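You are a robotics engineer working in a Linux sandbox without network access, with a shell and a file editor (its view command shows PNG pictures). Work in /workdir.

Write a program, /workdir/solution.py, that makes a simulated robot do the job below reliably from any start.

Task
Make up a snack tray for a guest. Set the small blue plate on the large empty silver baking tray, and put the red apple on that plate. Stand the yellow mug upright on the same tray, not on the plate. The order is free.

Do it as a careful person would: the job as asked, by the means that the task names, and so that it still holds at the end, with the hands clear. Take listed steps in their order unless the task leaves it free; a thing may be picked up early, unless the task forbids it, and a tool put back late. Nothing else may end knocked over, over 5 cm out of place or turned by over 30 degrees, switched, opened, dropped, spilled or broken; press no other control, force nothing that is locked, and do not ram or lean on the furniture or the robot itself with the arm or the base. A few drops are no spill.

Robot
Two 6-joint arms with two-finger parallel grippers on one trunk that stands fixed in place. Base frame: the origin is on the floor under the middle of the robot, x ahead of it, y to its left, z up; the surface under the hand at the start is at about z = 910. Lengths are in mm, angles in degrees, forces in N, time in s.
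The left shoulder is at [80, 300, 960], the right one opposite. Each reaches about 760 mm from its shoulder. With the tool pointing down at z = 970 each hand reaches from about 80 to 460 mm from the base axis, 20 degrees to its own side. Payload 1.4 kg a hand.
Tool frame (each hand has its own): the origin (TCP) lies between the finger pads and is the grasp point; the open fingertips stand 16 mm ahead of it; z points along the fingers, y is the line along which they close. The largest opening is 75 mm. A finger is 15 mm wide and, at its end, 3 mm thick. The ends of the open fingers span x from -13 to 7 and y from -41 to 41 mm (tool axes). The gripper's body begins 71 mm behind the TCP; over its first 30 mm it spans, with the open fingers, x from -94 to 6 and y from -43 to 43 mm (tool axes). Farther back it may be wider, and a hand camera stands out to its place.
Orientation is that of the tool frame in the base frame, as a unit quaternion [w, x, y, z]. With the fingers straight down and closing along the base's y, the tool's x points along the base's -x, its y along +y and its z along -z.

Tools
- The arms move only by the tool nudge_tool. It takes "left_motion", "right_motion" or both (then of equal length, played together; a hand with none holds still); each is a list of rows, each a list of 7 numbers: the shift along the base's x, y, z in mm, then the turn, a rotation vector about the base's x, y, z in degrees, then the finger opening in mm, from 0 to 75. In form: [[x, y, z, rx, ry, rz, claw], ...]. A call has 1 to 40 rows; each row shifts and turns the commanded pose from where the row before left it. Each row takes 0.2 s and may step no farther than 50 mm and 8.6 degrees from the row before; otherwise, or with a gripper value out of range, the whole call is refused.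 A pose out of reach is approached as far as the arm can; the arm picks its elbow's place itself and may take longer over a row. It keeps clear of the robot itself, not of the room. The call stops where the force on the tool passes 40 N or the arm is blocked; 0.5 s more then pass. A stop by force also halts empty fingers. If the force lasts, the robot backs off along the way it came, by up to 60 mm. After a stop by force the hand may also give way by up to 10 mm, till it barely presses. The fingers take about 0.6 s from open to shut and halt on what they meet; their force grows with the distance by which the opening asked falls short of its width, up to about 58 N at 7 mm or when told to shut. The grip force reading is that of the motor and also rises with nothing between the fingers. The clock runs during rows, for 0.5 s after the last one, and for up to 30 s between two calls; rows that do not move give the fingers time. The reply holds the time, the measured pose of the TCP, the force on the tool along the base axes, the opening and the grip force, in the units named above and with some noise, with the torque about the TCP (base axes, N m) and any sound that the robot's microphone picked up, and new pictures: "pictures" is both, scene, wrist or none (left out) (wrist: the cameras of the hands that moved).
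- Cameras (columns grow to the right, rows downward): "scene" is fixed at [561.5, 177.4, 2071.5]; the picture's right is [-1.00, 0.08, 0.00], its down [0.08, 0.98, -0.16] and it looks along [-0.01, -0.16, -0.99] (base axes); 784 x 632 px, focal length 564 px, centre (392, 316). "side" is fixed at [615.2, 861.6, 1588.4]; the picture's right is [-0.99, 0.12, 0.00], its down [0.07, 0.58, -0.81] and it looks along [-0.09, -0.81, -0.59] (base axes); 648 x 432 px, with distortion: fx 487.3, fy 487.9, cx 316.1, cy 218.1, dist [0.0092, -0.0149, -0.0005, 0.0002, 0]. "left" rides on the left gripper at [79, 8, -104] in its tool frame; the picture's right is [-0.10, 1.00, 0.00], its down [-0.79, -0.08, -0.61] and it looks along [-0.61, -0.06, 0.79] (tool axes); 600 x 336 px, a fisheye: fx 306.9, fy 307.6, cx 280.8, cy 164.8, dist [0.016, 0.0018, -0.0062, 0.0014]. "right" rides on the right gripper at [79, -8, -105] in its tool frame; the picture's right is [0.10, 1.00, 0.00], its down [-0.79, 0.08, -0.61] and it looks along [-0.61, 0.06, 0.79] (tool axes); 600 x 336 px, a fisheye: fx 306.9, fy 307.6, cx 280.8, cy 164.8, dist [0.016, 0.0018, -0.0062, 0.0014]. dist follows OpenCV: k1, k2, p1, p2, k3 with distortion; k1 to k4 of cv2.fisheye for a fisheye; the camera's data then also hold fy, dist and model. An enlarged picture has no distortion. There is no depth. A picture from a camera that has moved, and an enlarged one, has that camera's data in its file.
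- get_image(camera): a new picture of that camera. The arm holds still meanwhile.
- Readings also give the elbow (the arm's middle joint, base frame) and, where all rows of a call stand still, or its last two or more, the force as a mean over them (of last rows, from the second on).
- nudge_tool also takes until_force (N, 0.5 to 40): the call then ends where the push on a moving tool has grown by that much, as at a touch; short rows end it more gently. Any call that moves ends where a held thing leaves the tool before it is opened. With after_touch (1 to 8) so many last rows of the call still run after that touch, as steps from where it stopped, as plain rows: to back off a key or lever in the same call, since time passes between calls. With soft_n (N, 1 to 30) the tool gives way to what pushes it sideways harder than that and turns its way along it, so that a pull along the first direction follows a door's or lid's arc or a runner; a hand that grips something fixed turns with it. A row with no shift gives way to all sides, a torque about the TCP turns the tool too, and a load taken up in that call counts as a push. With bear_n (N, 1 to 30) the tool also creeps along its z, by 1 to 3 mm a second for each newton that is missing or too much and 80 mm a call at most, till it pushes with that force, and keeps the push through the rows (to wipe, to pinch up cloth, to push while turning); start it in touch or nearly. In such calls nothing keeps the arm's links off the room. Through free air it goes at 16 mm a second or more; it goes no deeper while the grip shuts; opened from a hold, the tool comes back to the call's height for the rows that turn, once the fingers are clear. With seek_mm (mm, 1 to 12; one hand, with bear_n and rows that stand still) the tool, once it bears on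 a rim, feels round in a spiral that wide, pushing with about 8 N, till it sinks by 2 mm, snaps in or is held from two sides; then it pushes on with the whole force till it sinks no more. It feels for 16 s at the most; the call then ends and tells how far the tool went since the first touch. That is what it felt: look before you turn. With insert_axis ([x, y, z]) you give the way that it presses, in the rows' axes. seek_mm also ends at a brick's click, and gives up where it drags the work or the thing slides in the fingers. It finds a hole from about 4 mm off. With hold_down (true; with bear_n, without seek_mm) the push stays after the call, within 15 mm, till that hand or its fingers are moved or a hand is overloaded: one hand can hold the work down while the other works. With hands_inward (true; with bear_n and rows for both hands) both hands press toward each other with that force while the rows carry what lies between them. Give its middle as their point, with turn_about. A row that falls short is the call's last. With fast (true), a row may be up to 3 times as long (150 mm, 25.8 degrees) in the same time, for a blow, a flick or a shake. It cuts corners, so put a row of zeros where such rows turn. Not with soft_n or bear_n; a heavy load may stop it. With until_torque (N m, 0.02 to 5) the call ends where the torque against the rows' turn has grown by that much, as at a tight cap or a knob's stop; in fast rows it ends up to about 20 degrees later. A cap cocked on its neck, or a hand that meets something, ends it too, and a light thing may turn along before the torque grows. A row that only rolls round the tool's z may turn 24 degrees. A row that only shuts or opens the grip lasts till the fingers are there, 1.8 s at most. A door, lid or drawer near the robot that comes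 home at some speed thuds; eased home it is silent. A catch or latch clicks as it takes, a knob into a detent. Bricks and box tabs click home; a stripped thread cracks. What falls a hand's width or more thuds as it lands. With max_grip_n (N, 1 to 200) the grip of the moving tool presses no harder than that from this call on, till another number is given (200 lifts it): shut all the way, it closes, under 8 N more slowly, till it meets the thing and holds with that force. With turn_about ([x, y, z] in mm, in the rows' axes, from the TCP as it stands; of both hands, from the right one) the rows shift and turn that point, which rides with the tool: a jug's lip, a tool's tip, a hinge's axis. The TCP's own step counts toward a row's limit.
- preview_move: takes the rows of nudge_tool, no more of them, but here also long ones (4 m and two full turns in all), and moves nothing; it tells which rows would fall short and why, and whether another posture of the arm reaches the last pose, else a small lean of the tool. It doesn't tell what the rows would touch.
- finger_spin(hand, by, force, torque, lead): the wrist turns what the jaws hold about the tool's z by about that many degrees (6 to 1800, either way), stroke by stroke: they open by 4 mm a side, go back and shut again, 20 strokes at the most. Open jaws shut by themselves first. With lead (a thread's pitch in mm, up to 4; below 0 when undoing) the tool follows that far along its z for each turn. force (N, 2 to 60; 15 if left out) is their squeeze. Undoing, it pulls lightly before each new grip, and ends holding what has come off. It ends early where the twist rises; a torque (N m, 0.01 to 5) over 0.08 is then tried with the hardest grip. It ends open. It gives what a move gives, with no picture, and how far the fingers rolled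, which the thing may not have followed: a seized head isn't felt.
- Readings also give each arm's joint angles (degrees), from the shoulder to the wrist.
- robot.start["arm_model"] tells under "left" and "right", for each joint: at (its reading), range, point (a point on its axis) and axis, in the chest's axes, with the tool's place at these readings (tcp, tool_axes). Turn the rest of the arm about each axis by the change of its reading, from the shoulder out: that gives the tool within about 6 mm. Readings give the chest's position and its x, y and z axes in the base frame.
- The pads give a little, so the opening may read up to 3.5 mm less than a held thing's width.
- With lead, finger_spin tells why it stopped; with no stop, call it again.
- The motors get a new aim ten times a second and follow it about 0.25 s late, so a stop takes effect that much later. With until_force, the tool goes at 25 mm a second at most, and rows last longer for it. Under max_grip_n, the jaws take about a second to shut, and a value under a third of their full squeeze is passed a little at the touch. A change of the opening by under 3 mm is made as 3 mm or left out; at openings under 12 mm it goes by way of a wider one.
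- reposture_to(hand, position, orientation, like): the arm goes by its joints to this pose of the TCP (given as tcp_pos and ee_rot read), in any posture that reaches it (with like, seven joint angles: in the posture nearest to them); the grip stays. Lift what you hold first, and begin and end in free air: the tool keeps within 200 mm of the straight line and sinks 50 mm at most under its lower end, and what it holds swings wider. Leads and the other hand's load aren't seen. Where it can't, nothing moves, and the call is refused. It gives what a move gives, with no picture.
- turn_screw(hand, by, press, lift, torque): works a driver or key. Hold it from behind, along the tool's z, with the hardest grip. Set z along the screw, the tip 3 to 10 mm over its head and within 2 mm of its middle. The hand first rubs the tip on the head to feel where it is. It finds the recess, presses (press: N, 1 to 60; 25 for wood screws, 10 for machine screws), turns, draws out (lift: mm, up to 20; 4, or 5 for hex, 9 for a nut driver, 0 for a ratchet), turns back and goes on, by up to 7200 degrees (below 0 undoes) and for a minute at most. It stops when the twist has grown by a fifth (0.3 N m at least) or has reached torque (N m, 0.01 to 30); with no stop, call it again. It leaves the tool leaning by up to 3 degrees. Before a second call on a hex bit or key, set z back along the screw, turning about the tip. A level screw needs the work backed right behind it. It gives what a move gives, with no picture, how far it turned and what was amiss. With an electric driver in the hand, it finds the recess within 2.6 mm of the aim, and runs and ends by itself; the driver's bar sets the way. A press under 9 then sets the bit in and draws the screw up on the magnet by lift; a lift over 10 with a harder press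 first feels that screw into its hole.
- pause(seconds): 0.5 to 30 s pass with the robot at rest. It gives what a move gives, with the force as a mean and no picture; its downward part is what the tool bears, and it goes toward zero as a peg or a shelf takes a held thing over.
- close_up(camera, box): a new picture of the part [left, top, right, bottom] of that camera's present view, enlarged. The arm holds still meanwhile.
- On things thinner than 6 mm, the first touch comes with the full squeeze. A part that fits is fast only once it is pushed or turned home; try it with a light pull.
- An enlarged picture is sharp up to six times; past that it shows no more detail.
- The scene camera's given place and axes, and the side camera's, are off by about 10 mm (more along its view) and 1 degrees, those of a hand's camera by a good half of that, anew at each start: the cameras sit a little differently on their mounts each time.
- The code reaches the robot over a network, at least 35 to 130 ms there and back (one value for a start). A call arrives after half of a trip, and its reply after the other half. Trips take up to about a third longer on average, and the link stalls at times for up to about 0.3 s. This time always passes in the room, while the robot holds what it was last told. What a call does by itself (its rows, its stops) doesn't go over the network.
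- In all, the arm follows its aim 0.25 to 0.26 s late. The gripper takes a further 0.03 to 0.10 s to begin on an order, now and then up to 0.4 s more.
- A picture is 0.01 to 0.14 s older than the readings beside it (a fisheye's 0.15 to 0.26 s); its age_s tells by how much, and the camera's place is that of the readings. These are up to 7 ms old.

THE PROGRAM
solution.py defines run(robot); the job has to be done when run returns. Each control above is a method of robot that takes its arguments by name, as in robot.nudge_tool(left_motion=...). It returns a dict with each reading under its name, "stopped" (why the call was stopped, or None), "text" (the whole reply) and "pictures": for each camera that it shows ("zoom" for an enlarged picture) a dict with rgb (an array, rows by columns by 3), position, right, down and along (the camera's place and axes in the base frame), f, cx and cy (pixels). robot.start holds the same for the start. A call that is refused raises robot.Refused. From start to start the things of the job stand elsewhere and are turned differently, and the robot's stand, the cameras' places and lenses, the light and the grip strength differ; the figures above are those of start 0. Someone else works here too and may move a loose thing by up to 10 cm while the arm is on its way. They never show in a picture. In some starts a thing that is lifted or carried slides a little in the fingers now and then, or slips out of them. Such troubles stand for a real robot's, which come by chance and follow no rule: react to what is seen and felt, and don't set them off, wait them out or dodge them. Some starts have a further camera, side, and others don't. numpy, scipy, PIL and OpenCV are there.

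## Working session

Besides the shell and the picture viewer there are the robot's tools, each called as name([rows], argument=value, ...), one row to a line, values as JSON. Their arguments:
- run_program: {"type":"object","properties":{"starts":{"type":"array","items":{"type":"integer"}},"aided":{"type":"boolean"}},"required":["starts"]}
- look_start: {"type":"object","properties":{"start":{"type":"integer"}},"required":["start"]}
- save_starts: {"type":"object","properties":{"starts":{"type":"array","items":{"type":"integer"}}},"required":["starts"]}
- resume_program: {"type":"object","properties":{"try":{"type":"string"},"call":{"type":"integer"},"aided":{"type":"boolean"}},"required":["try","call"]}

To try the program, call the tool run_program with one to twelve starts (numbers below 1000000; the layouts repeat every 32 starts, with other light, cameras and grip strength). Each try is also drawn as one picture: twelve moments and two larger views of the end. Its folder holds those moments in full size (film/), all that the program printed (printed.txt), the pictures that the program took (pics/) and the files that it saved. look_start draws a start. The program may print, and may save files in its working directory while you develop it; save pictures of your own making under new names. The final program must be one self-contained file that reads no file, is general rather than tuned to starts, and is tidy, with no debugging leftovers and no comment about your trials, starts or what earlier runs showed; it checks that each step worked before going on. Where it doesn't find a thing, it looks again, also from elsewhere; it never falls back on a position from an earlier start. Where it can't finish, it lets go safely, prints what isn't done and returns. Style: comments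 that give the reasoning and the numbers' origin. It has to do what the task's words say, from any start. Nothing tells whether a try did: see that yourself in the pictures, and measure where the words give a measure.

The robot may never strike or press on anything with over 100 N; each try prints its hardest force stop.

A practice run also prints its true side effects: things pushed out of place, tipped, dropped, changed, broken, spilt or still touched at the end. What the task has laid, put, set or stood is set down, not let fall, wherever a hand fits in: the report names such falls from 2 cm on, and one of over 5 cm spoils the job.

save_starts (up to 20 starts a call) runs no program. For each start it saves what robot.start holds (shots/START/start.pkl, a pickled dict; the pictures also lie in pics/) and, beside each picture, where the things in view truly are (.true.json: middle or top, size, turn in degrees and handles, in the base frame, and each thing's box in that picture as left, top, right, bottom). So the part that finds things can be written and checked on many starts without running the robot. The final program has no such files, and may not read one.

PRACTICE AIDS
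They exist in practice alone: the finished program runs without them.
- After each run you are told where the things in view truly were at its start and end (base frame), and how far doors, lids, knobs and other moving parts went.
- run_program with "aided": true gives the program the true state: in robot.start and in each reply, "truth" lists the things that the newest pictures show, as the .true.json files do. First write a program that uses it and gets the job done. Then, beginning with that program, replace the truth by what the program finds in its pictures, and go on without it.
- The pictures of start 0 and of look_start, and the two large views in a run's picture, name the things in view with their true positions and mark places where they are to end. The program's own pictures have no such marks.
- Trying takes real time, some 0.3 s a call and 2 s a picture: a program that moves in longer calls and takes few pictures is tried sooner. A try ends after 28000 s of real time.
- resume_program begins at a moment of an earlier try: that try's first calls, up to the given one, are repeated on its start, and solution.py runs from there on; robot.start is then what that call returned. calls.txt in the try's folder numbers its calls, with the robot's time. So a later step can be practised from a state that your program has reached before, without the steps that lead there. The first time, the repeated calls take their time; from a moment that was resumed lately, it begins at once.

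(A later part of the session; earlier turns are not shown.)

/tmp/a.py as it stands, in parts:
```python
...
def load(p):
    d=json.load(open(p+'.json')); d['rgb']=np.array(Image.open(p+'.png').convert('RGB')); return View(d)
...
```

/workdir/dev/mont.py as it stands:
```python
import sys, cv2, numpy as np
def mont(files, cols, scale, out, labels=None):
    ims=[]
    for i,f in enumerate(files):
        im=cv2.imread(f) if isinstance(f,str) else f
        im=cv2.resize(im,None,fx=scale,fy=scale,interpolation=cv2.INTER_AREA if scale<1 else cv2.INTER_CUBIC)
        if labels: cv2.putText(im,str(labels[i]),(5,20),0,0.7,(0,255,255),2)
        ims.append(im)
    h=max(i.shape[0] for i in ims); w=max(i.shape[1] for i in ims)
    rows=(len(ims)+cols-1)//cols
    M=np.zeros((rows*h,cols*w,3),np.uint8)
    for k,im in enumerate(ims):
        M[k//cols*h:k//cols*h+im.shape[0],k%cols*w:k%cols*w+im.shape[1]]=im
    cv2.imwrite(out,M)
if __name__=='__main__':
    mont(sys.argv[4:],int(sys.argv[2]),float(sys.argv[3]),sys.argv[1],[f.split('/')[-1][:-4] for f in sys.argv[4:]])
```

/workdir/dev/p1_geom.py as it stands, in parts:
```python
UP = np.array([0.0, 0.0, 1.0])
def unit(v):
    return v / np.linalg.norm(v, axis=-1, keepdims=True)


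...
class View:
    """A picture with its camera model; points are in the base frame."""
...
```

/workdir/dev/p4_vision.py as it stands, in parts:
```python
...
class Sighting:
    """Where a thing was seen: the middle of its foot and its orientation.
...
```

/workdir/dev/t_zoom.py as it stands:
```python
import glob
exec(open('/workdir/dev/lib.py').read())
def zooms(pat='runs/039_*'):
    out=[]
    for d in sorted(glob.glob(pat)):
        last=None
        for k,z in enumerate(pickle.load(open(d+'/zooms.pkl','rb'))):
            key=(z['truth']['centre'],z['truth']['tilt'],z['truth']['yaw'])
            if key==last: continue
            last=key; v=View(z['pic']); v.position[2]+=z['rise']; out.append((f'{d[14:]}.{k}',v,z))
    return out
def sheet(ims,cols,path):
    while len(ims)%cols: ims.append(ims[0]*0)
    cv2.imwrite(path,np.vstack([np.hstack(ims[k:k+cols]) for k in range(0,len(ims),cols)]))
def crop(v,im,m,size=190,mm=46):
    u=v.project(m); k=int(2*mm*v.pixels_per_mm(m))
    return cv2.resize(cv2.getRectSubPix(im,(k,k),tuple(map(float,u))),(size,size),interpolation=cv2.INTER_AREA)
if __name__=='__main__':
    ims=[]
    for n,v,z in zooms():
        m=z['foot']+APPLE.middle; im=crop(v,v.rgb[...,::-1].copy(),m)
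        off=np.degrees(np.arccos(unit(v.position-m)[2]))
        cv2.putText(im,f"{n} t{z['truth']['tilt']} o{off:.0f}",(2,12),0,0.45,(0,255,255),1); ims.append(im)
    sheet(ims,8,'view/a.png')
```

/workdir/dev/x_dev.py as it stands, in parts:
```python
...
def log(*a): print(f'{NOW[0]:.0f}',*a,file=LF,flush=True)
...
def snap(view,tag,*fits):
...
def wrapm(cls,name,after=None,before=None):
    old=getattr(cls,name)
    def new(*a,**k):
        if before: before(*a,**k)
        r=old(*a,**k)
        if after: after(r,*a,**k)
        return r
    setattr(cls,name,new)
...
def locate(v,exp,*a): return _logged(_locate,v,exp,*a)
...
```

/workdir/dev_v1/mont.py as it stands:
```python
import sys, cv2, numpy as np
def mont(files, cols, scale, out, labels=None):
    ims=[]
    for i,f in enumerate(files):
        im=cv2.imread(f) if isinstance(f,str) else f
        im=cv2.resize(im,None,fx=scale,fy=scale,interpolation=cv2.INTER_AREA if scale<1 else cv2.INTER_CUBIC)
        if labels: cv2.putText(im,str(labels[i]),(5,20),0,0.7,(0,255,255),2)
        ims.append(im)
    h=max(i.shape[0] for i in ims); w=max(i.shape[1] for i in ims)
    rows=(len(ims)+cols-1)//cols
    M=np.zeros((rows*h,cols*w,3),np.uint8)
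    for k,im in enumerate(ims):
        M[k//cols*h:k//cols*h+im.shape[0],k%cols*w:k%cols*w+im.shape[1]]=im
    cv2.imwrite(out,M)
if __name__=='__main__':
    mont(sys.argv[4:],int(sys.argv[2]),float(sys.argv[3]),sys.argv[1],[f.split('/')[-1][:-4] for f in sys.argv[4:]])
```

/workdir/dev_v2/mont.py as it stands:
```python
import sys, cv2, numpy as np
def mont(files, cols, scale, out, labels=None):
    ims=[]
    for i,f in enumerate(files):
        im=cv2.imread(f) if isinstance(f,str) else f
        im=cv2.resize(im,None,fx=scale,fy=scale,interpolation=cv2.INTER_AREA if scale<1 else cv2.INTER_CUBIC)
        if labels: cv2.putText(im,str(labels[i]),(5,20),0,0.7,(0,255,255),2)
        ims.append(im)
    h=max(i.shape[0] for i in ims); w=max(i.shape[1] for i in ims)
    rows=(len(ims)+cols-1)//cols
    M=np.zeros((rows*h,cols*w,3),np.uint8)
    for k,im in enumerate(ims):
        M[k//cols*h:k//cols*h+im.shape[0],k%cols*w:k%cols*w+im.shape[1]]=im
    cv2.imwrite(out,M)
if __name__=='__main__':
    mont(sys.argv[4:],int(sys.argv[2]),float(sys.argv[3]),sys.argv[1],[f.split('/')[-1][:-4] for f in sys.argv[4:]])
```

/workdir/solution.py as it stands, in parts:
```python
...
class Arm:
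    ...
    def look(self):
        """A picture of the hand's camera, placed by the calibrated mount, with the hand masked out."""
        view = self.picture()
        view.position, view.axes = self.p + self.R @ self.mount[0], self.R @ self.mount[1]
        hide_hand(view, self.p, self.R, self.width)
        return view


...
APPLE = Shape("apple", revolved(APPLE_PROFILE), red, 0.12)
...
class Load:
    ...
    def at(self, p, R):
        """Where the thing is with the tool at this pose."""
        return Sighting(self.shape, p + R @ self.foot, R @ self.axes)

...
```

```bash
cd /workdir; cat > dev/x_held.py <<'E'
def _cl(job,arm,load):
    if load.shape is APPLE:
        v=arm.look(); exp=load.at(*arm.pose); snap(v,'heldapple',exp)
        LOG.append(dict(n=NV[0]-1,shape='heldapple',pic=arm.reply['pictures'][arm.side],position=v.position,axes=v.axes,hidden=v.hidden.copy(),p=arm.p,R=arm.R,width=arm.width,opening=arm.opening,foot=exp.foot,footR=exp.R,args=(),truth=dict(TRUTH),res=None,offset=arm.offset))
wrapm(Job,'check_load',None,_cl)
E
cat dev/p[0-9]_*.py dev/x_dev.py dev/x_held.py > solution.py; python3 -m py_compile solution.py; grep -h hold runs/041_start12/log.txt | head -40; ls runs | tail -20
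```

```text
166      hold 65.3 32.1 [ 6.7 -2.6  8.4] 0 tooltilt 49.0
167      hold 65.3 32.1 [ 7.  -2.9  8.6] 0 tooltilt 49.0
168      hold 65.3 31.5 [ 7.1 -2.6 10. ] 2 tooltilt 48.0
169      hold 65.3 30.9 [ 7.9 -5.  10. ] 1 tooltilt 49.0
170      hold 65.3 31.8 [ 7.9 -2.  10.7] 0 tooltilt 50.0
173      hold 65.3 31.3 [8.7 1.8 7.5] 0 tooltilt 49.0
176      hold 65.3 31.1 [10.5  2.9  6. ] 1 tooltilt 50.0
178      hold 65.3 31.9 [12.4  4.4  3.5] 0 tooltilt 49.0
181      hold 65.3 31.2 [ 2.8  7.  -3.6] 48 tooltilt 64.0
224      hold 63.4 26.2 [22.8  5.6 12.9] 50 tooltilt 58.0
225      hold 63.4 26.2 [23.3  5.8 13. ] 50 tooltilt 58.0
226      hold 63.4 26.5 [22.7  5.2 13.5] 51 tooltilt 57.0
227      hold 63.4 26.1 [23.2  3.6 13.5] 51 tooltilt 58.0
276      hold 65.3 31.2 [17.1  4.4  4.8] 51 tooltilt 50.0
277      hold 65.3 31.4 [16.9  3.5  5.7] 51 tooltilt 50.0
279      hold 65.3 31.6 [17.7  3.8  5.6] 51 tooltilt 50.0
280      hold 65.3 32.0 [18.7  3.   5.2] 51 tooltilt 50.0
286      hold 65.3 30.3 [14.1 -0.2  9.3] 52 tooltilt 50.0
323      hold 65.9 26.1 [15.3 -4.2  1.8] 51 tooltilt 42.0
324      hold 65.9 26.1 [15.1 -4.8  2.5] 51 tooltilt 42.0
325      hold 65.9 26.1 [14.3 -6.1  2.9] 52 tooltilt 41.0
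326      hold 65.9 26.2 [15.9 -4.3  2.4] 50 tooltilt 42.0
327      hold 65.9 25.5 [16.  -5.1  2.5] 51 tooltilt 42.0
330      hold 65.9 26.6 [12.8 -4.7  6.8] 48 tooltilt 46.0
333      hold 65.9 26.0 [11.5 -5.3  8.9] 46 tooltilt 49.0
337      hold 65.9 26.6 [10.4 -8.4 11.4] 46 tooltilt 51.0
340      hold 65.9 26.0 [10.  -8.1 10.2] 46 tooltilt 51.0
341      hold 65.9 26.2 [10.8 -6.7 10.4] 46 tooltilt 51.0
341      hold 65.9 26.5 [ 9.7 -7.6 10.9] 46 tooltilt 51.0
342      hold 65.9 26.7 [ 9.9 -7.7 10.4] 46 tooltilt 51.0
343      hold 65.9 26.3 [ 9.7 -7.8 10.2] 46 tooltilt 51.0
344      hold 65.9 26.0 [10.2 -7.8 10.8] 46 tooltilt 52.0
345      hold 65.9 25.9 [ 9.9 -7.6 11. ] 45 tooltilt 53.0
346      hold 65.9 26.6 [ 9.7 -6.1  9.9] 45 tooltilt 54.0
347      hold 65.9 26.1 [10.4 -6.5 10.8] 45 tooltilt 54.0
385      hold 64.0 30.6 [-2.4 -5.7  2.2] 51 tooltilt 18.0
386      hold 64.0 30.6 [-2.4 -6.1  2.1] 51 tooltilt 18.0
387      hold 64.0 30.4 [-2.8 -6.6  2.3] 51 tooltilt 17.0
390      hold 64.0 30.6 [ 5.6 -9.2 10.2] 16 tooltilt 52.0
393      hold 64.3 0.1 [18.2 -9.4  3.9] 4 tooltilt 55.0
036_start432
037_start393
038_start430
039_start0
039_start12
039_start14
039_start19
039_start23
039_start3
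039_start46
039_start6
040_start12
040_start18
040_start23
040_start4
040_start46
040_start9
041_start12
041_start44
041_start76
```

run_program(starts=[12,393,424,432,425,44], aided=true)

```text
start 12: the program ran to its end; ended at 206 s after 141 calls; force stops 0; side effects: none; picture: runs/042_start12/film.png
truly, at the start (base frame, mm): small plate middle [529.0, -363.0, 934.0], turned 81.0 degrees; baking tray middle [629.0, 81.0, 919.0], turned 9.0 degrees; eating apple middle [617.0, 411.0, 940.0], turned 145.0 degrees; mug middle [472.0, 463.0, 956.0], turned 133.0 degrees; granite worktop saver middle [530.0, -350.0, 917.0], turned -178.0 degrees; teapot lid middle [578.0, -745.0, 1037.0], turned -180.0 degrees; lettuce heart middle [728.0, 420.0, 933.0], turned -180.0 degrees
truly, at the end (base frame, mm): small plate middle [650.0, 110.0, 924.0], turned 109.0 degrees; baking tray middle [629.0, 81.0, 919.0], turned 9.0 degrees; eating apple middle [649.0, 115.0, 949.0], turned 110.0 degrees; mug middle [524.0, 63.0, 960.0], turned 83.0 degrees; granite worktop saver middle [530.0, -350.0, 917.0], turned -178.0 degrees
The snack tray is made up.

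start 393: the program ran to its end; ended at 249 s after 184 calls; force stops 0; side effects: none; picture: runs/042_start393/film.png
truly, at the start (base frame, mm): small plate middle [508.0, -397.0, 934.0], turned 128.0 degrees; baking tray middle [525.0, 95.0, 919.0], turned 85.0 degrees; eating apple middle [783.0, 256.0, 940.0], turned 80.0 degrees; mug middle [553.0, 442.0, 956.0], turned 21.0 degrees; granite worktop saver middle [580.0, -350.0, 917.0], turned -178.0 degrees; crockery cupboard left door middle [394.0, 312.0, 498.0], turned to 0.0 degrees (shut 0.0, open 100.0); sink cupboard left door middle [132.0, -562.0, 498.0], turned to 0.0 degrees (shut 0.0, open 84.0)
truly, at the end (base frame, mm): small plate middle [557.0, 171.0, 924.0], turned -169.0 degrees; baking tray middle [525.0, 95.0, 919.0], turned 85.0 degrees; eating apple middle [564.0, 167.0, 949.0], turned 83.0 degrees; mug middle [496.0, 51.0, 960.0], turned -33.0 degrees; granite worktop saver middle [580.0, -350.0, 917.0], turned -178.0 degrees
truly, parts that move: crockery cupboard left door turns from 0 (shut) to 100 (open) degrees: 0 at the start, 0 to 0 on the way, 0 at the end; sink cupboard left door turns from 0 (shut) to 84 (open) degrees: 0 at the start, 0 to 0 on the way, 0 at the end
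Looking again: the right arm stopped: stopped in row 8 (right hand): the held thing left the tool; the commanded pose is now the measured one
The snack tray is made up.

start 424: the program ran to its end; ended at 196 s after 135 calls; force stops 0; side effects: none; picture: runs/042_start424/film.png
truly, at the start (base frame, mm): small plate middle [499.0, -373.0, 934.0], turned -134.0 degrees; baking tray middle [574.0, 77.0, 919.0], turned 165.0 degrees; eating apple middle [679.0, 328.0, 940.0], turned -127.0 degrees; mug middle [485.0, 386.0, 956.0], turned -80.0 degrees; granite worktop saver middle [530.0, -350.0, 917.0], turned -178.0 degrees; teapot lid middle [578.0, -745.0, 1037.0], turned -180.0 degrees
truly, at the end (base frame, mm): small plate middle [607.0, 92.0, 924.0], turned -90.0 degrees; baking tray middle [574.0, 77.0, 919.0], turned 165.0 degrees; eating apple middle [614.0, 89.0, 949.0], turned -128.0 degrees; mug middle [441.0, 48.0, 960.0], turned -141.0 degrees; granite worktop saver middle [530.0, -350.0, 917.0], turned -178.0 degrees
The snack tray is made up.

start 432: the program ran to its end; ended at 217 s after 151 calls; force stops 0; side effects: none; picture: runs/042_start432/film.png
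truly, at the start (base frame, mm): small plate middle [490.0, -401.0, 934.0], turned -5.0 degrees; baking tray middle [596.0, -121.0, 919.0], turned -178.0 degrees; eating apple middle [731.0, 139.0, 940.0], turned -58.0 degrees; mug middle [433.0, 325.0, 956.0], turned 134.0 degrees; granite worktop saver middle [580.0, -500.0, 917.0], turned -178.0 degrees; crockery cupboard left door middle [394.0, 162.0, 498.0], turned to 0.0 degrees (shut 0.0, open 100.0); sink cupboard left door middle [132.0, -712.0, 498.0], turned to 0.0 degrees (shut 0.0, open 84.0); wrapped biscuit middle [663.0, -368.0, 937.0], turned -160.0 degrees; wrapped biscuit middle [665.0, -365.0, 928.0], turned -120.0 degrees
truly, at the end (base frame, mm): small plate middle [621.0, -97.0, 924.0], turned 31.0 degrees; baking tray middle [596.0, -121.0, 919.0], turned -178.0 degrees; eating apple middle [620.0, -96.0, 949.0], turned -73.0 degrees; mug middle [465.0, -61.0, 960.0], turned 139.0 degrees; granite worktop saver middle [580.0, -500.0, 917.0], turned -178.0 degrees
truly, parts that move: crockery cupboard left door turns from 0 (shut) to 100 (open) degrees: 0 at the start, 0 to 0 on the way, 0 at the end; sink cupboard left door turns from 0 (shut) to 84 (open) degrees: 0 at the start, 0 to 0 on the way, 0 at the end
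Looking again: the plate is not seen where it was
The snack tray is made up.

start 425: the program ran to its end; ended at 227 s after 161 calls; force stops 0; side effects: none; picture: runs/042_start425/film.png
truly, at the start (base frame, mm): small plate middle [508.0, -397.0, 934.0], turned 128.0 degrees; baking tray middle [525.0, 95.0, 919.0], turned 85.0 degrees; eating apple middle [783.0, 256.0, 940.0], turned 80.0 degrees; mug middle [553.0, 442.0, 956.0], turned 21.0 degrees; granite worktop saver middle [580.0, -350.0, 917.0], turned -178.0 degrees; crockery cupboard left door middle [394.0, 312.0, 498.0], turned to 0.0 degrees (shut 0.0, open 100.0); sink cupboard left door middle [132.0, -562.0, 498.0], turned to 0.0 degrees (shut 0.0, open 84.0)
truly, at the end (base frame, mm): small plate middle [548.0, 177.0, 924.0], turned -174.0 degrees; baking tray middle [525.0, 95.0, 919.0], turned 85.0 degrees; eating apple middle [557.0, 170.0, 949.0], turned 83.0 degrees; mug middle [501.0, 65.0, 960.0], turned -34.0 degrees; granite worktop saver middle [580.0, -350.0, 917.0], turned -178.0 degrees
truly, parts that move: crockery cupboard left door turns from 0 (shut) to 100 (open) degrees: 0 at the start, 0 to 0 on the way, 0 at the end; sink cupboard left door turns from 0 (shut) to 84 (open) degrees: 0 at the start, 0 to 0 on the way, 0 at the end
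Looking again: the plate is not seen where it was
The snack tray is made up.

start 44: the program ran to its end; ended at 201 s after 145 calls; force stops 0; side effects: none; picture: runs/042_start44/film.png
truly, at the start (base frame, mm): small plate middle [529.0, -363.0, 934.0], turned 81.0 degrees; baking tray middle [629.0, 81.0, 919.0], turned 9.0 degrees; eating apple middle [617.0, 411.0, 940.0], turned 145.0 degrees; mug middle [472.0, 463.0, 956.0], turned 133.0 degrees; granite worktop saver middle [530.0, -350.0, 917.0], turned -178.0 degrees; teapot lid middle [578.0, -745.0, 1037.0], turned -180.0 degrees; lettuce heart middle [728.0, 420.0, 933.0], turned -180.0 degrees
truly, at the end (base frame, mm): small plate middle [647.0, 109.0, 924.0], turned 114.0 degrees; baking tray middle [629.0, 81.0, 919.0], turned 9.0 degrees; eating apple middle [641.0, 115.0, 949.0], turned 108.0 degrees; mug middle [519.0, 57.0, 960.0], turned 78.0 degrees; granite worktop saver middle [530.0, -350.0, 917.0], turned -178.0 degrees
The snack tray is made up.
```

```bash
cd /workdir; ls runs/042_*/v*heldapple* | wc -l; python3 dev/mont.py /tmp/m.png 4 0.7 $(ls runs/042_*/v*heldapple*); for s in 12 393 424 432 425 44; do echo == $s; grep hold runs/042_start$s/log.txt | awk 'NR%3==1'; done
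```

```text
21
== 12
164      hold 65.3 32.0 [ 7.3 -1.7  9. ] 0 tooltilt 49.0
167      hold 65.3 31.4 [ 8.9 -2.2  9.6] 1 tooltilt 48.0
172      hold 65.3 31.6 [8.8 1.  7.6] 0 tooltilt 49.0
179      hold 65.0 29.4 [15.   4.4  3.5] 2 tooltilt 49.0
184      hold 65.0 28.6 [16.6  4.2  4.7] 2 tooltilt 49.0
186      hold 64.6 29.5 [16.6  3.6  4.9] 2 tooltilt 50.0
189      hold 65.0 28.7 [16.3  4.   4.2] 2 tooltilt 51.0
== 393
143      hold 62.0 30.2 [ 27.8 -11.9  28.9] 2 tooltilt 70.0
147      hold 61.2 30.5 [ 29.4 -16.1  26.8] 7 tooltilt 67.0
149      hold 61.2 29.8 [ 28.4 -17.6  29.5] 3 tooltilt 70.0
156      hold 61.1 30.6 [25.  -6.1 34.9] 11 tooltilt 64.0
161      hold 61.1 30.5 [24.9 -3.  34.5] 14 tooltilt 62.0
165      hold 61.1 30.2 [23.8 -2.7 33.6] 15 tooltilt 61.0
167      hold 61.1 30.5 [23.5 -3.6 34.4] 15 tooltilt 62.0
170      hold 61.1 30.4 [24.3 -3.  34.6] 14 tooltilt 64.0
== 424
158      hold 64.2 27.1 [7.4 3.9 6.5] 0 tooltilt 52.0
161      hold 64.2 27.2 [7.9 3.6 6.8] 0 tooltilt 52.0
165      hold 63.9 28.8 [9.2 3.8 6.8] 1 tooltilt 52.0
174      hold 63.0 29.1 [9.9 2.8 6.2] 0 tooltilt 52.0
177      hold 63.0 28.6 [10.4  4.4  6.7] 0 tooltilt 52.0
179      hold 63.0 29.1 [9.9 3.7 6.2] 1 tooltilt 54.0
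== 432
118      hold 66.7 29.3 [12.4 -4.2 15.7] 0 tooltilt 61.0
121      hold 66.7 29.0 [14.6 -5.4 16.6] 1 tooltilt 61.0
124      hold 66.7 29.0 [14.4 -4.7 16.5] 0 tooltilt 61.0
131      hold 66.7 28.6 [16.4 -2.  15.4] 0 tooltilt 62.0
135      hold 66.7 29.0 [17.9 -1.9 17.3] 1 tooltilt 61.0
138      hold 66.7 29.1 [15.3 -3.  16.6] 0 tooltilt 61.0
140      hold 66.7 29.1 [16.  -3.3 16.6] 0 tooltilt 62.0
142      hold 66.7 28.5 [17.3 -2.5 15.9] 3 tooltilt 64.0
== 425
124      hold 63.3 29.3 [22.2 -8.6 21.7] 0 tooltilt 67.0
128      hold 63.3 30.0 [ 24.7 -14.2  17.5] 1 tooltilt 68.0
130      hold 63.3 29.9 [ 23.8 -11.3  18.9] 0 tooltilt 67.0
140      hold 63.3 29.4 [18.5 -0.4 24.5] 13 tooltilt 59.0
144      hold 63.1 29.9 [16.1 -1.8 23.9] 13 tooltilt 58.0
146      hold 63.1 29.1 [15.9 -2.3 24.2] 14 tooltilt 58.0
148      hold 63.1 29.6 [16.1 -2.  23.9] 12 tooltilt 60.0
== 44
159      hold 65.3 31.0 [ 8.9 -3.4  9.4] 0 tooltilt 49.0
162      hold 65.3 30.8 [10.8 -3.9 10.4] 0 tooltilt 49.0
166      hold 65.3 30.6 [11.1  0.3  8.7] 0 tooltilt 49.0
174      hold 65.3 31.1 [15.6  5.   5.2] 0 tooltilt 49.0
178      hold 65.3 30.8 [16.6  2.1  5.9] 1 tooltilt 48.0
180      hold 65.3 30.4 [16.7  1.9  6.3] 1 tooltilt 50.0
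183      hold 65.3 30.7 [15.1  3.1  5. ] 1 tooltilt 51.0
```

View /tmp/m.png

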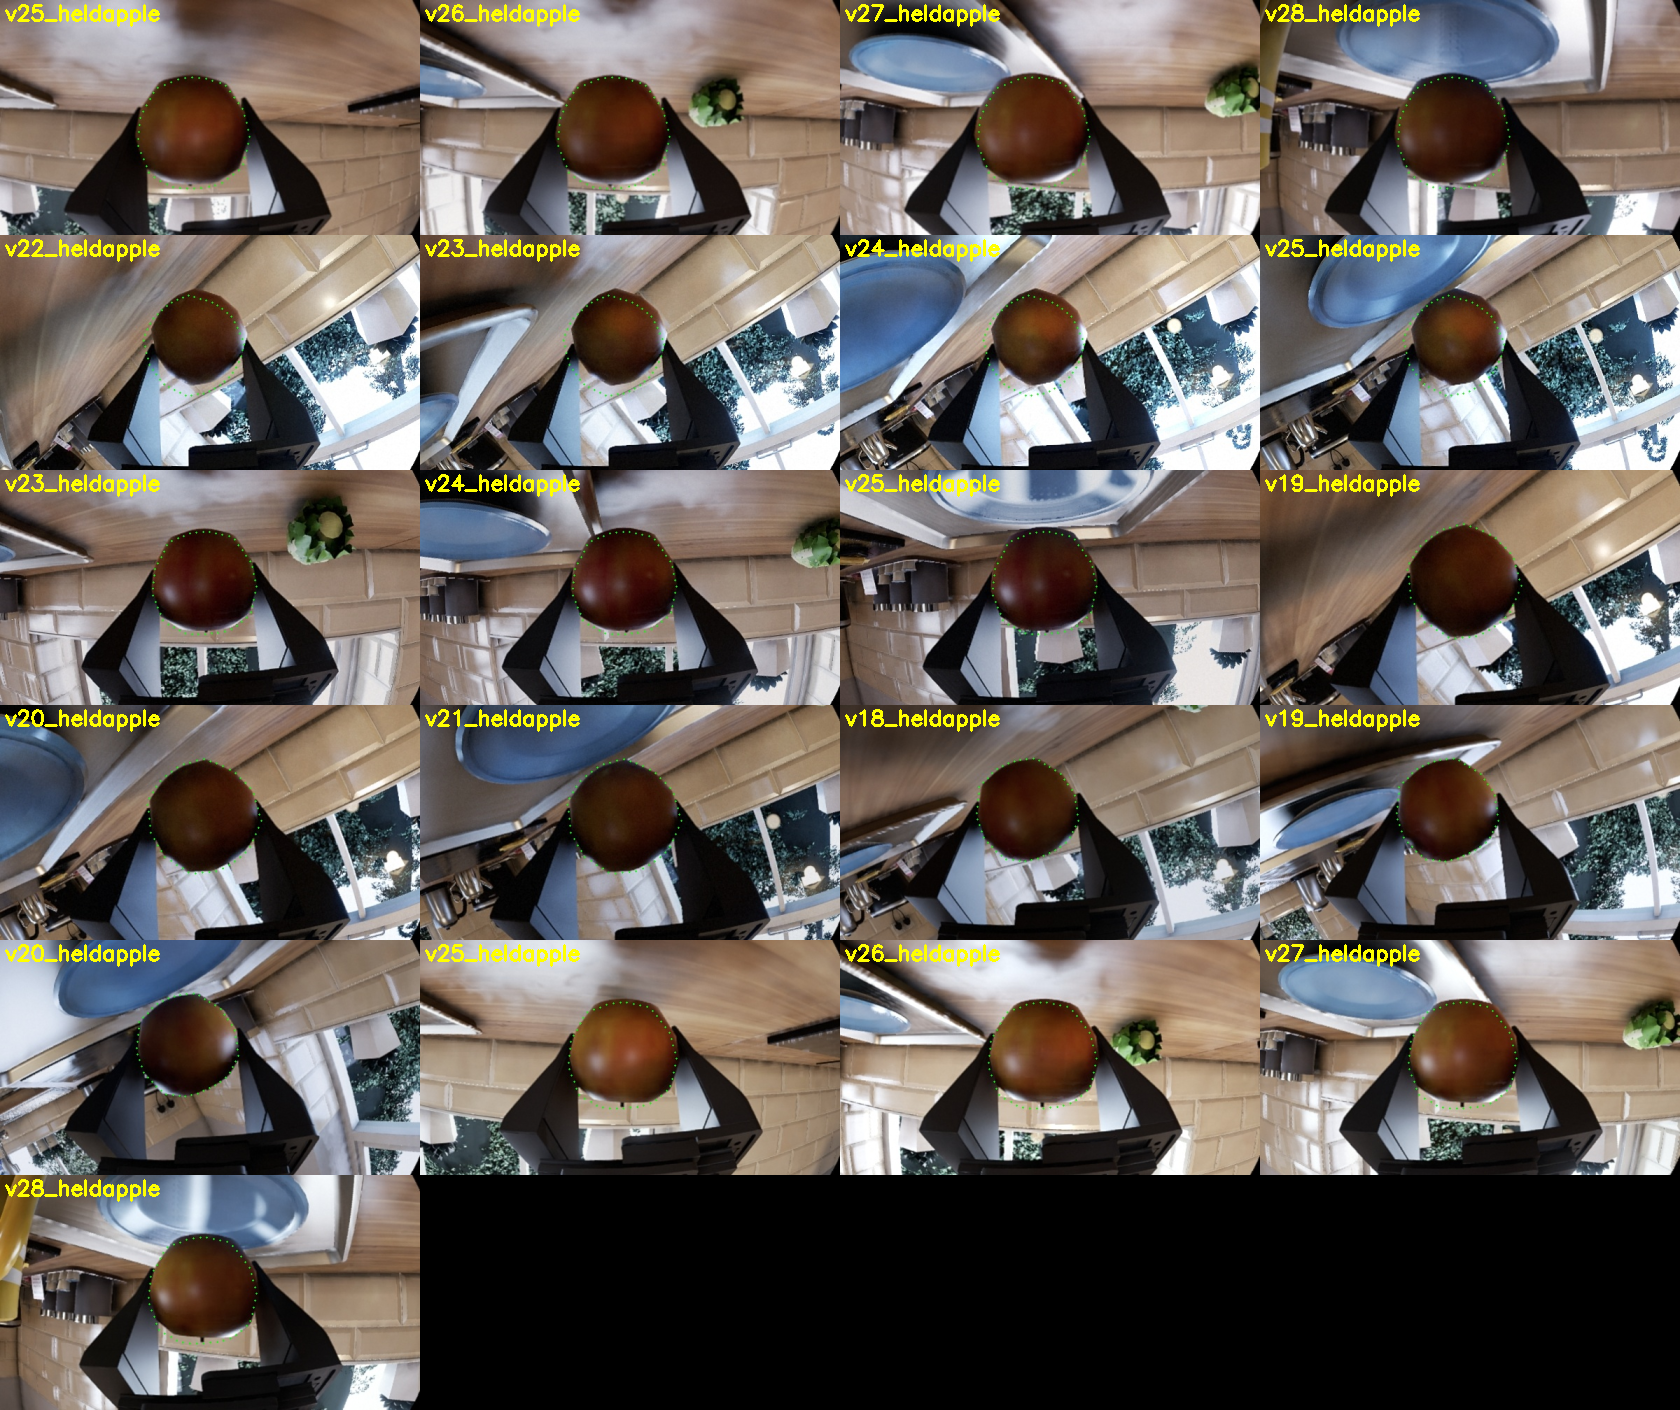

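```bash
cd /workdir; cat dev/lib.py; cat dev/t_apple2.py; cat > dev/t_heldapple.py <<'E'
import sys,glob,pickle,time
exec(open('dev/lib.py').read())
np.set_printoptions(precision=1,suppress=True,linewidth=170)
for f in sorted(sum([glob.glob(f'runs/{r}_start*/log.pkl') for r in sys.argv[1:]],[])):
    for e in pickle.load(open(f,'rb')):
        if e['shape']!='heldapple': continue
        v=View(e['pic']); v.position,v.axes,v.hidden=e['position'],e['axes'],e['hidden']
        p,R=e['p'],e['R']; held=Sighting(APPLE,e['foot'],e['footR'])
        mid=held.foot+held.R@APPLE.middle
        out=[]
        for off in (0,15,25):
            down=unit(R[2,1]*R[:,1]-UP)
            t=time.time()
            exp=Sighting(APPLE,mid-APPLE.middle-off*down,np.eye(3),stem=held.R[:,2])
            r=locate(v,exp,24,0)
            out.append('NONE' if r is None else f'{R.T@(r.foot+APPLE.middle-p)} {r.matched:.2f}')
        print(f[5:18],e['n'],'exp',R.T@(mid-p),*out,f'{time.time()-t:.1f}s')
E
python3 dev/t_heldapple.py 042
```

```text
import os,pickle,sys,json,time
exec(''.join(open('/workdir/dev/'+f).read() for f in sorted(os.listdir('/workdir/dev')) if f.startswith('p') and f[1].isdigit() and f.endswith('.py')))
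sys.path.insert(0,'/workdir/dev')
from mont import mont
np.set_printoptions(precision=1, suppress=True, linewidth=170)
def draw(im,view,shape,fit,col=(0,255,0),k=1):
    if fit is None: return
    pts,_=shape.edges(view,fit.foot,fit.R,60)
    for u in view.project(fit.foot+pts@fit.R.T):
        if np.all(np.abs(u)<5000): cv2.circle(im,tuple(((u+.5)*k-.5).round().astype(int).tolist()),1,col,-1)
exec(open('/workdir/dev/t_zoom.py').read().split(chr(10)+"if __name__")[0])
D=pickle.load(open('/workdir/dev/apple_looks.pkl','rb'))
def view_of(d):
    v=View(d['pic']); v.position,v.axes,v.hidden=d['position'],d['axes'],d['hidden']; return v
def one(k):
    d=D[k]; t0=time.process_time()
    r=locate(view_of(d),Sighting(APPLE,d['foot'],np.eye(3),stem=d['R'][:,2]),*d['args'])
    return None if r is None else (r.matched,r.foot+APPLE.middle,time.process_time()-t0)
if __name__=='__main__':
    import multiprocessing as mp
    with mp.Pool(2) as Pl: out=Pl.map(one,range(len(D)))
    pickle.dump(out,open('/tmp/out.pkl','wb'))
    groups=[]; BAD=[]
    for k,d in enumerate(D):
        if d['args'][0]>30 or not groups or D[groups[-1][0]]['run']!=d['run']: groups.append([])
        groups[-1].append(k)
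    for tipped in (0,1):
        for name,get in (('old',lambda k: None if D[k]['res'] is None else D[k]['res'][0]+APPLE.middle),('new',lambda k: out[k] and out[k][1])):
            dev=[];none=0;bad=[]
            for g in groups:
                if (D[g[0]]['tilt']>10)!=tipped or len(g)<2: continue
                es=[get(k)-D[k]['truth'] for k in g if get(k) is not None]; none+=len(g)-len(es)
                ds=[np.linalg.norm(a-b) for a,b in zip(es,es[1:])]; dev+=ds
                if ds and max(ds)>8: bad.append(g); BAD+=g*(name=='new')
            print(tipped,name,len(dev),'none',none,np.percentile(dev,[50,75,90,97,100]),len(bad))
    print('score',np.percentile([o[0] for o in out if o],[0,1,5,25,50]).round(2).tolist(),'none',[D[k]['name'] for k,o in enumerate(out) if not o],'time',np.percentile([o[2] for o in out if o],[50,100]))
    # bias against the old fit, along the line of sight and up, by look number
    for pos in range(4):
        b=[]
        for g in groups:
            if len(g)==4 and D[g[0]]['tilt']<10 and out[g[pos]] and D[g[pos]]['res'] is not None:
                d=D[g[pos]]; e=out[g[pos]][1]-d['res'][0]-APPLE.middle; s=unit(out[g[pos]][1]-d['position']); b.append([e@s,*(d['R'].T@e if 0 else e)])
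        print(pos,len(b),'new-old along,x,y,z',np.median(b,0),np.std(b,0))
    ims=[]
    for k in [k for k in BAD if out[k]][:40]:
        d=D[k]; v=view_of(d); im=v.rgb[...,::-1].copy(); draw(im,v,APPLE,Sighting(APPLE,out[k][1]-d['R']@APPLE.middle,d['R']))
        a=crop(v,im,out[k][1],150,55); cv2.putText(a,f"{d['name']} {out[k][0]:.2f}",(2,12),0,0.4,(0,255,255),1); cv2.putText(a,str((out[k][1]-d['truth']).round().astype(int)),(2,145),0,0.4,(0,255,255),1); ims.append(a)
    sheet(ims,10,'view/a.png')
042_start12/l 25 exp [-1.9  0.7 -1.6] [-1.7 -0.1  0.9] 1.36 [-1.9  0.1  1.1] 1.39 [-1.7  0.   0.5] 1.35 0.2s
042_start12/l 26 exp [-1.9  0.7 -1.6] [-3.3  0.   3.6] 1.33 [-3.4  0.1  4. ] 1.30 [-3.   0.1  3.9] 1.30 0.2s
042_start12/l 27 exp [-1.9  0.7 -1.6] [-0.3  0.4 -0.2] 1.30 [ 0.1  0.2 -1. ] 1.29 [ 0.5  0.7 -0.8] 1.30 0.2s
042_start12/l 28 exp [-1.9  0.7 -1.6] [-0.   0.4  0.1] 1.31 [-0.1  0.5  0.1] 1.29 [-0.4  0.2  0.6] 1.31 0.2s
042_start393/ 22 exp [ 6.  -4.3 12.4] [ 6.2 -0.3 22.8] 1.38 [ 6.1 -0.2 22.7] 1.38 [ 6.2 -0.5 22.6] 1.34 0.2s
042_start393/ 23 exp [ 6.  -4.3 12.4] [ 6.  -0.7 22.2] 1.53 [ 6.3 -0.6 21.9] 1.52 [ 5.8 -0.7 22.4] 1.47 0.2s
042_start393/ 24 exp [ 6.  -4.3 12.4] [ 6.7 -0.7 21.6] 1.42 [ 6.1 -0.5 22.8] 1.39 [ 6.3 -0.5 21.7] 1.35 0.2s
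042_start393/ 25 exp [ 6.  -4.3 12.4] [ 6.2 -0.5 22.4] 1.21 [ 6.3 -0.3 22.5] 1.19 [ 6.5 -0.6 22.2] 1.19 0.2s
042_start424/ 23 exp [1.4 0.2 4.7] [2.8 0.1 6. ] 1.51 [3.  0.3 5.4] 1.48 [2.8 0.6 5.5] 1.51 0.2s
042_start424/ 24 exp [1.4 0.2 4.7] [2.9 0.5 7.3] 1.50 [2.5 0.6 7.7] 1.49 [3.2 0.2 6.7] 1.50 0.2s
042_start424/ 25 exp [1.4 0.2 4.7] [4.2 0.2 5.5] 1.18 [4.3 0.2 5.2] 1.15 [4.2 0.2 5.4] 1.15 0.2s
042_start425/ 19 exp [ 2.7 -0.5  9.7] [ 0.  -0.3 13.9] 1.64 [ 0.4 -0.3 13.3] 1.63 [ 0.  -0.1 14.1] 1.57 0.2s
042_start425/ 20 exp [ 2.7 -0.5  9.7] [ 0.6 -0.5 13. ] 1.51 [ 0.2 -0.6 13.1] 1.48 [-0.4 -0.6 14.3] 1.51 0.2s
042_start425/ 21 exp [ 2.7 -0.5  9.7] [-0.3 -0.4 13.7] 1.33 [ 0.1 -0.7 13.3] 1.34 [ 0.8 -0.6 13. ] 1.33 0.2s
042_start432/ 18 exp [ 2.5 -1.3  8.9] [ 0.7 -0.7 11.5] 1.49 [ 0.9 -0.2 11.5] 1.51 [ 1.1 -0.2 10.9] 1.49 0.2s
042_start432/ 19 exp [ 2.5 -1.3  8.9] [ 0.7 -0.5 11.6] 1.44 [ 1.3 -0.5 11.3] 1.42 [ 0.7 -0.5 11.8] 1.43 0.2s
042_start432/ 20 exp [ 2.5 -1.3  8.9] [ 1.5  0.1 11.2] 1.41 [ 1.8 -0.3 10.5] 1.42 [ 1.4 -0.4 11.2] 1.40 0.2s
042_start44/l 25 exp [-1.3 -1.3 -1.1] [ 0.3 -0.4  1.5] 1.18 [0.7 0.  0.4] 1.16 [0.3 0.1 1.2] 1.19 0.2s
042_start44/l 26 exp [-1.3 -1.3 -1.1] [-1.1  0.2  4.1] 1.19 [-0.3  0.1  3.1] 1.21 [-0.4  0.   3.2] 1.19 0.2s
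042_start44/l 27 exp [-1.3 -1.3 -1.1] [-0.6  0.1  3.1] 1.20 [0.1 0.5 1.9] 1.19 [-0.4  0.4  2.2] 1.19 0.2s
042_start44/l 28 exp [-1.3 -1.3 -1.1] [0.1 0.1 2.4] 1.29 [-0.4 -0.   3.2] 1.29 [0.1 0.  2.5] 1.29 0.2s
```

```bash
cd /workdir; awk '$1>=160 && $1<=200' runs/041_start12/log.txt | cut -c1-220; echo; awk '$1>=160 && $1<=200' runs/042_start12/log.txt | cut -c1-220
```

```text
161  v24 locate apple [615.6 413.  922.7] d [-1.  -2.  -1.4] up [0. 0.] m1.08 v0.00 tool [-1.6 -1.3 20.5] w74.9 T[617. 411. 940.] tilt0 yaw145
161    offset [-18.3  15.9  12.7] 
165    apple in tool [-4.3 -0.7 -0.4]
166      hold 65.3 32.1 [ 6.7 -2.6  8.4] 0 tooltilt 49.0
166    grip 0.0 65.3 32.1 [614.5 413.1 950.5]
167      hold 65.3 32.1 [ 7.  -2.9  8.6] 0 tooltilt 49.0
168      hold 65.3 31.5 [ 7.1 -2.6 10. ] 2 tooltilt 48.0
169      hold 65.3 30.9 [ 7.9 -5.  10. ] 1 tooltilt 49.0
170      hold 65.3 31.8 [ 7.9 -2.  10.7] 0 tooltilt 50.0
173      hold 65.3 31.3 [8.7 1.8 7.5] 0 tooltilt 49.0
173    move 9 to [625. 313. 974.] tilt 49.0 err [ 0.  -0.8  0.5] zmax 974.0
176      hold 65.3 31.1 [10.5  2.9  6. ] 1 tooltilt 50.0
176    move 9 to [634.4 212.3 986. ] tilt 50.0 err [0.  1.4 5.9] zmax 986.0
178      hold 65.3 31.9 [12.4  4.4  3.5] 0 tooltilt 49.0
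178    move 9 to [643.8 112.3 990. ] tilt 49.0 err [-0.7  0.4  0.7] zmax 990.0
181      hold 65.3 31.2 [ 2.8  7.  -3.6] 48 tooltilt 64.0
181    move 12 to [643.1 112.7 990.7] tilt 64.0 err [ 3.  -1.   0.3] zmax 991.0
183    grip 75.0 74.9 0.0 [645.9 111.1 990.1]
183 TROUBLE tumbled
183 recover at [645.9 111.1 990.1] 74.9 T[655.  92. 949.] tilt51 yaw121
184    grip 75.0 74.9 0.0 [645.9 111.1 990.1]
190    move 17 to [ 222.4  393.8 1064.3] tilt 34.0 err [-2.  -1.7  5.9] zmax 1116.0
190 recovered T[655.  92. 949.] tilt51 yaw121
190    stem 51/-30 T[655.  92. 949.] tilt51 yaw121
190 v25 SURVEY tray [645.3  68.6 910. ] 9 m1.00 | plate [664.3  95.  914. ] m0.97 | mug [535.   24.8 914. ] m0.86 h75 | apple [670.9  79.4 919. ] m1.00 clutter 133
190    stem 51/-30 T[655.  92. 949.] tilt51 yaw121
190 v26 SURVEY tray [645.3  68.6 910. ] 9 m1.00 | plate [664.3  95.  914. ] m0.97 | mug [535.   24.8 914. ] m0.86 h75 | apple [670.9  79.4 919. ] m1.00 clutter 132
190    BERTH [497.3 438.7 910. ]
190 PLAN left apple mug_first False cost 3.6 3.6 tilt 50.0 yaw -34 y [0.6 0.8 0. ]

163    apple in tool [-1.9  0.7 -1.6]
164      hold 65.3 32.0 [ 7.3 -1.7  9. ] 0 tooltilt 49.0
164    grip 0.0 65.3 32.0 [614.7 412.2 951.4]
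165      hold 65.3 31.3 [ 7.6 -2.9  9.1] 0 tooltilt 49.0
166      hold 65.3 31.4 [ 7.2 -4.3  9.6] 2 tooltilt 47.0
167      hold 65.3 31.4 [ 8.9 -2.2  9.6] 1 tooltilt 48.0
167    settle [614.6 412.4 976.7] err [-0.3 -0.6 -3.7] [0.1 0.5 0. ] sag [-0.  -0.7 -0.7 -0.7 -0.2 -0.1]
168      hold 65.3 31.3 [ 8.  -2.3  9.8] 1 tooltilt 48.0
171      hold 65.3 31.7 [8.6 0.8 7.6] 0 tooltilt 49.0
171    move 9 to [624.5 312.  975.9] tilt 49.0 err [2.4 0.2 3.6] zmax 976.0
172      hold 65.3 31.6 [8.8 1.  7.6] 0 tooltilt 49.0
174      hold 65.0 29.5 [12.3  3.   5.3] 2 tooltilt 49.0
174    move 9 to [635.7 212.2 987.9] tilt 49.0 err [-2.4 -2.   1.9] zmax 988.0
175      hold 65.0 29.2 [12.3  3.1  5.2] 2 tooltilt 49.0
175    bearings [-19.3  15.7  13.6]
179      hold 65.0 29.4 [15.   4.4  3.5] 2 tooltilt 49.0
179    move 9 to [644.4 112.3 991.9] tilt 49.0 err [0.3 1.6 1.7] zmax 992.0
180      hold 65.0 29.2 [15.2  4.6  3.7] 2 tooltilt 49.0
180    bearings [-19.3  15.7  13.6]
183      hold 65.0 29.8 [16.5  4.6  4.4] 2 tooltilt 48.0
184      hold 65.0 28.6 [16.6  4.2  4.7] 2 tooltilt 49.0
185      hold 65.0 28.8 [14.7  3.   3.9] 2 tooltilt 49.0
185   LOWER to [644.4 112.3 959.9] tilt 49.0 yaw -25
186      hold 65.0 29.6 [16.1  4.5  4.1] 2 tooltilt 50.0
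186      hold 64.6 29.5 [16.6  3.6  4.9] 2 tooltilt 50.0
187      hold 64.6 29.3 [16.4  3.2  4.7] 2 tooltilt 49.0
188      hold 65.0 29.0 [16.   3.8  5.1] 2 tooltilt 50.0
189      hold 65.0 28.7 [16.3  4.   4.2] 2 tooltilt 51.0
190      hold 64.6 29.5 [16.2  3.2  4. ] 3 tooltilt 52.0
190      hold 64.6 29.4 [15.4  4.   4.7] 3 tooltilt 52.0
190      down [979.9, 975.8, 968.5, 964.5, 964.3, 964.2]
192    grip 75.0 74.9 0.0 [652.6 109.9 964. ]
198    move 19 to [ 222.4  393.8 1064.3] tilt 34.0 err [0.7 1.1 4.1] zmax 1111.0
198    stem 0/0 T[649. 115. 949.] tilt0 yaw110
198 v29 SURVEY tray [645.2  68.6 910. ] 9 m1.00 | plate [664.7  97.1 914. ] m0.97 | mug [535.  32. 914.] m0.73 h80 | apple [664.  103.5 919. ] m1.00 clutter 131
198    stem 0/0 T[649. 115. 949.] tilt0 yaw110
198 v30 SURVEY tray [645.2  68.6 910. ] 9 m1.00 | plate [664.7  97.1 914. ] m0.97 | mug [535.   31.9 914. ] m0.74 h80 | apple [664.  103.5 919. ] m1.00 clutter 131
```

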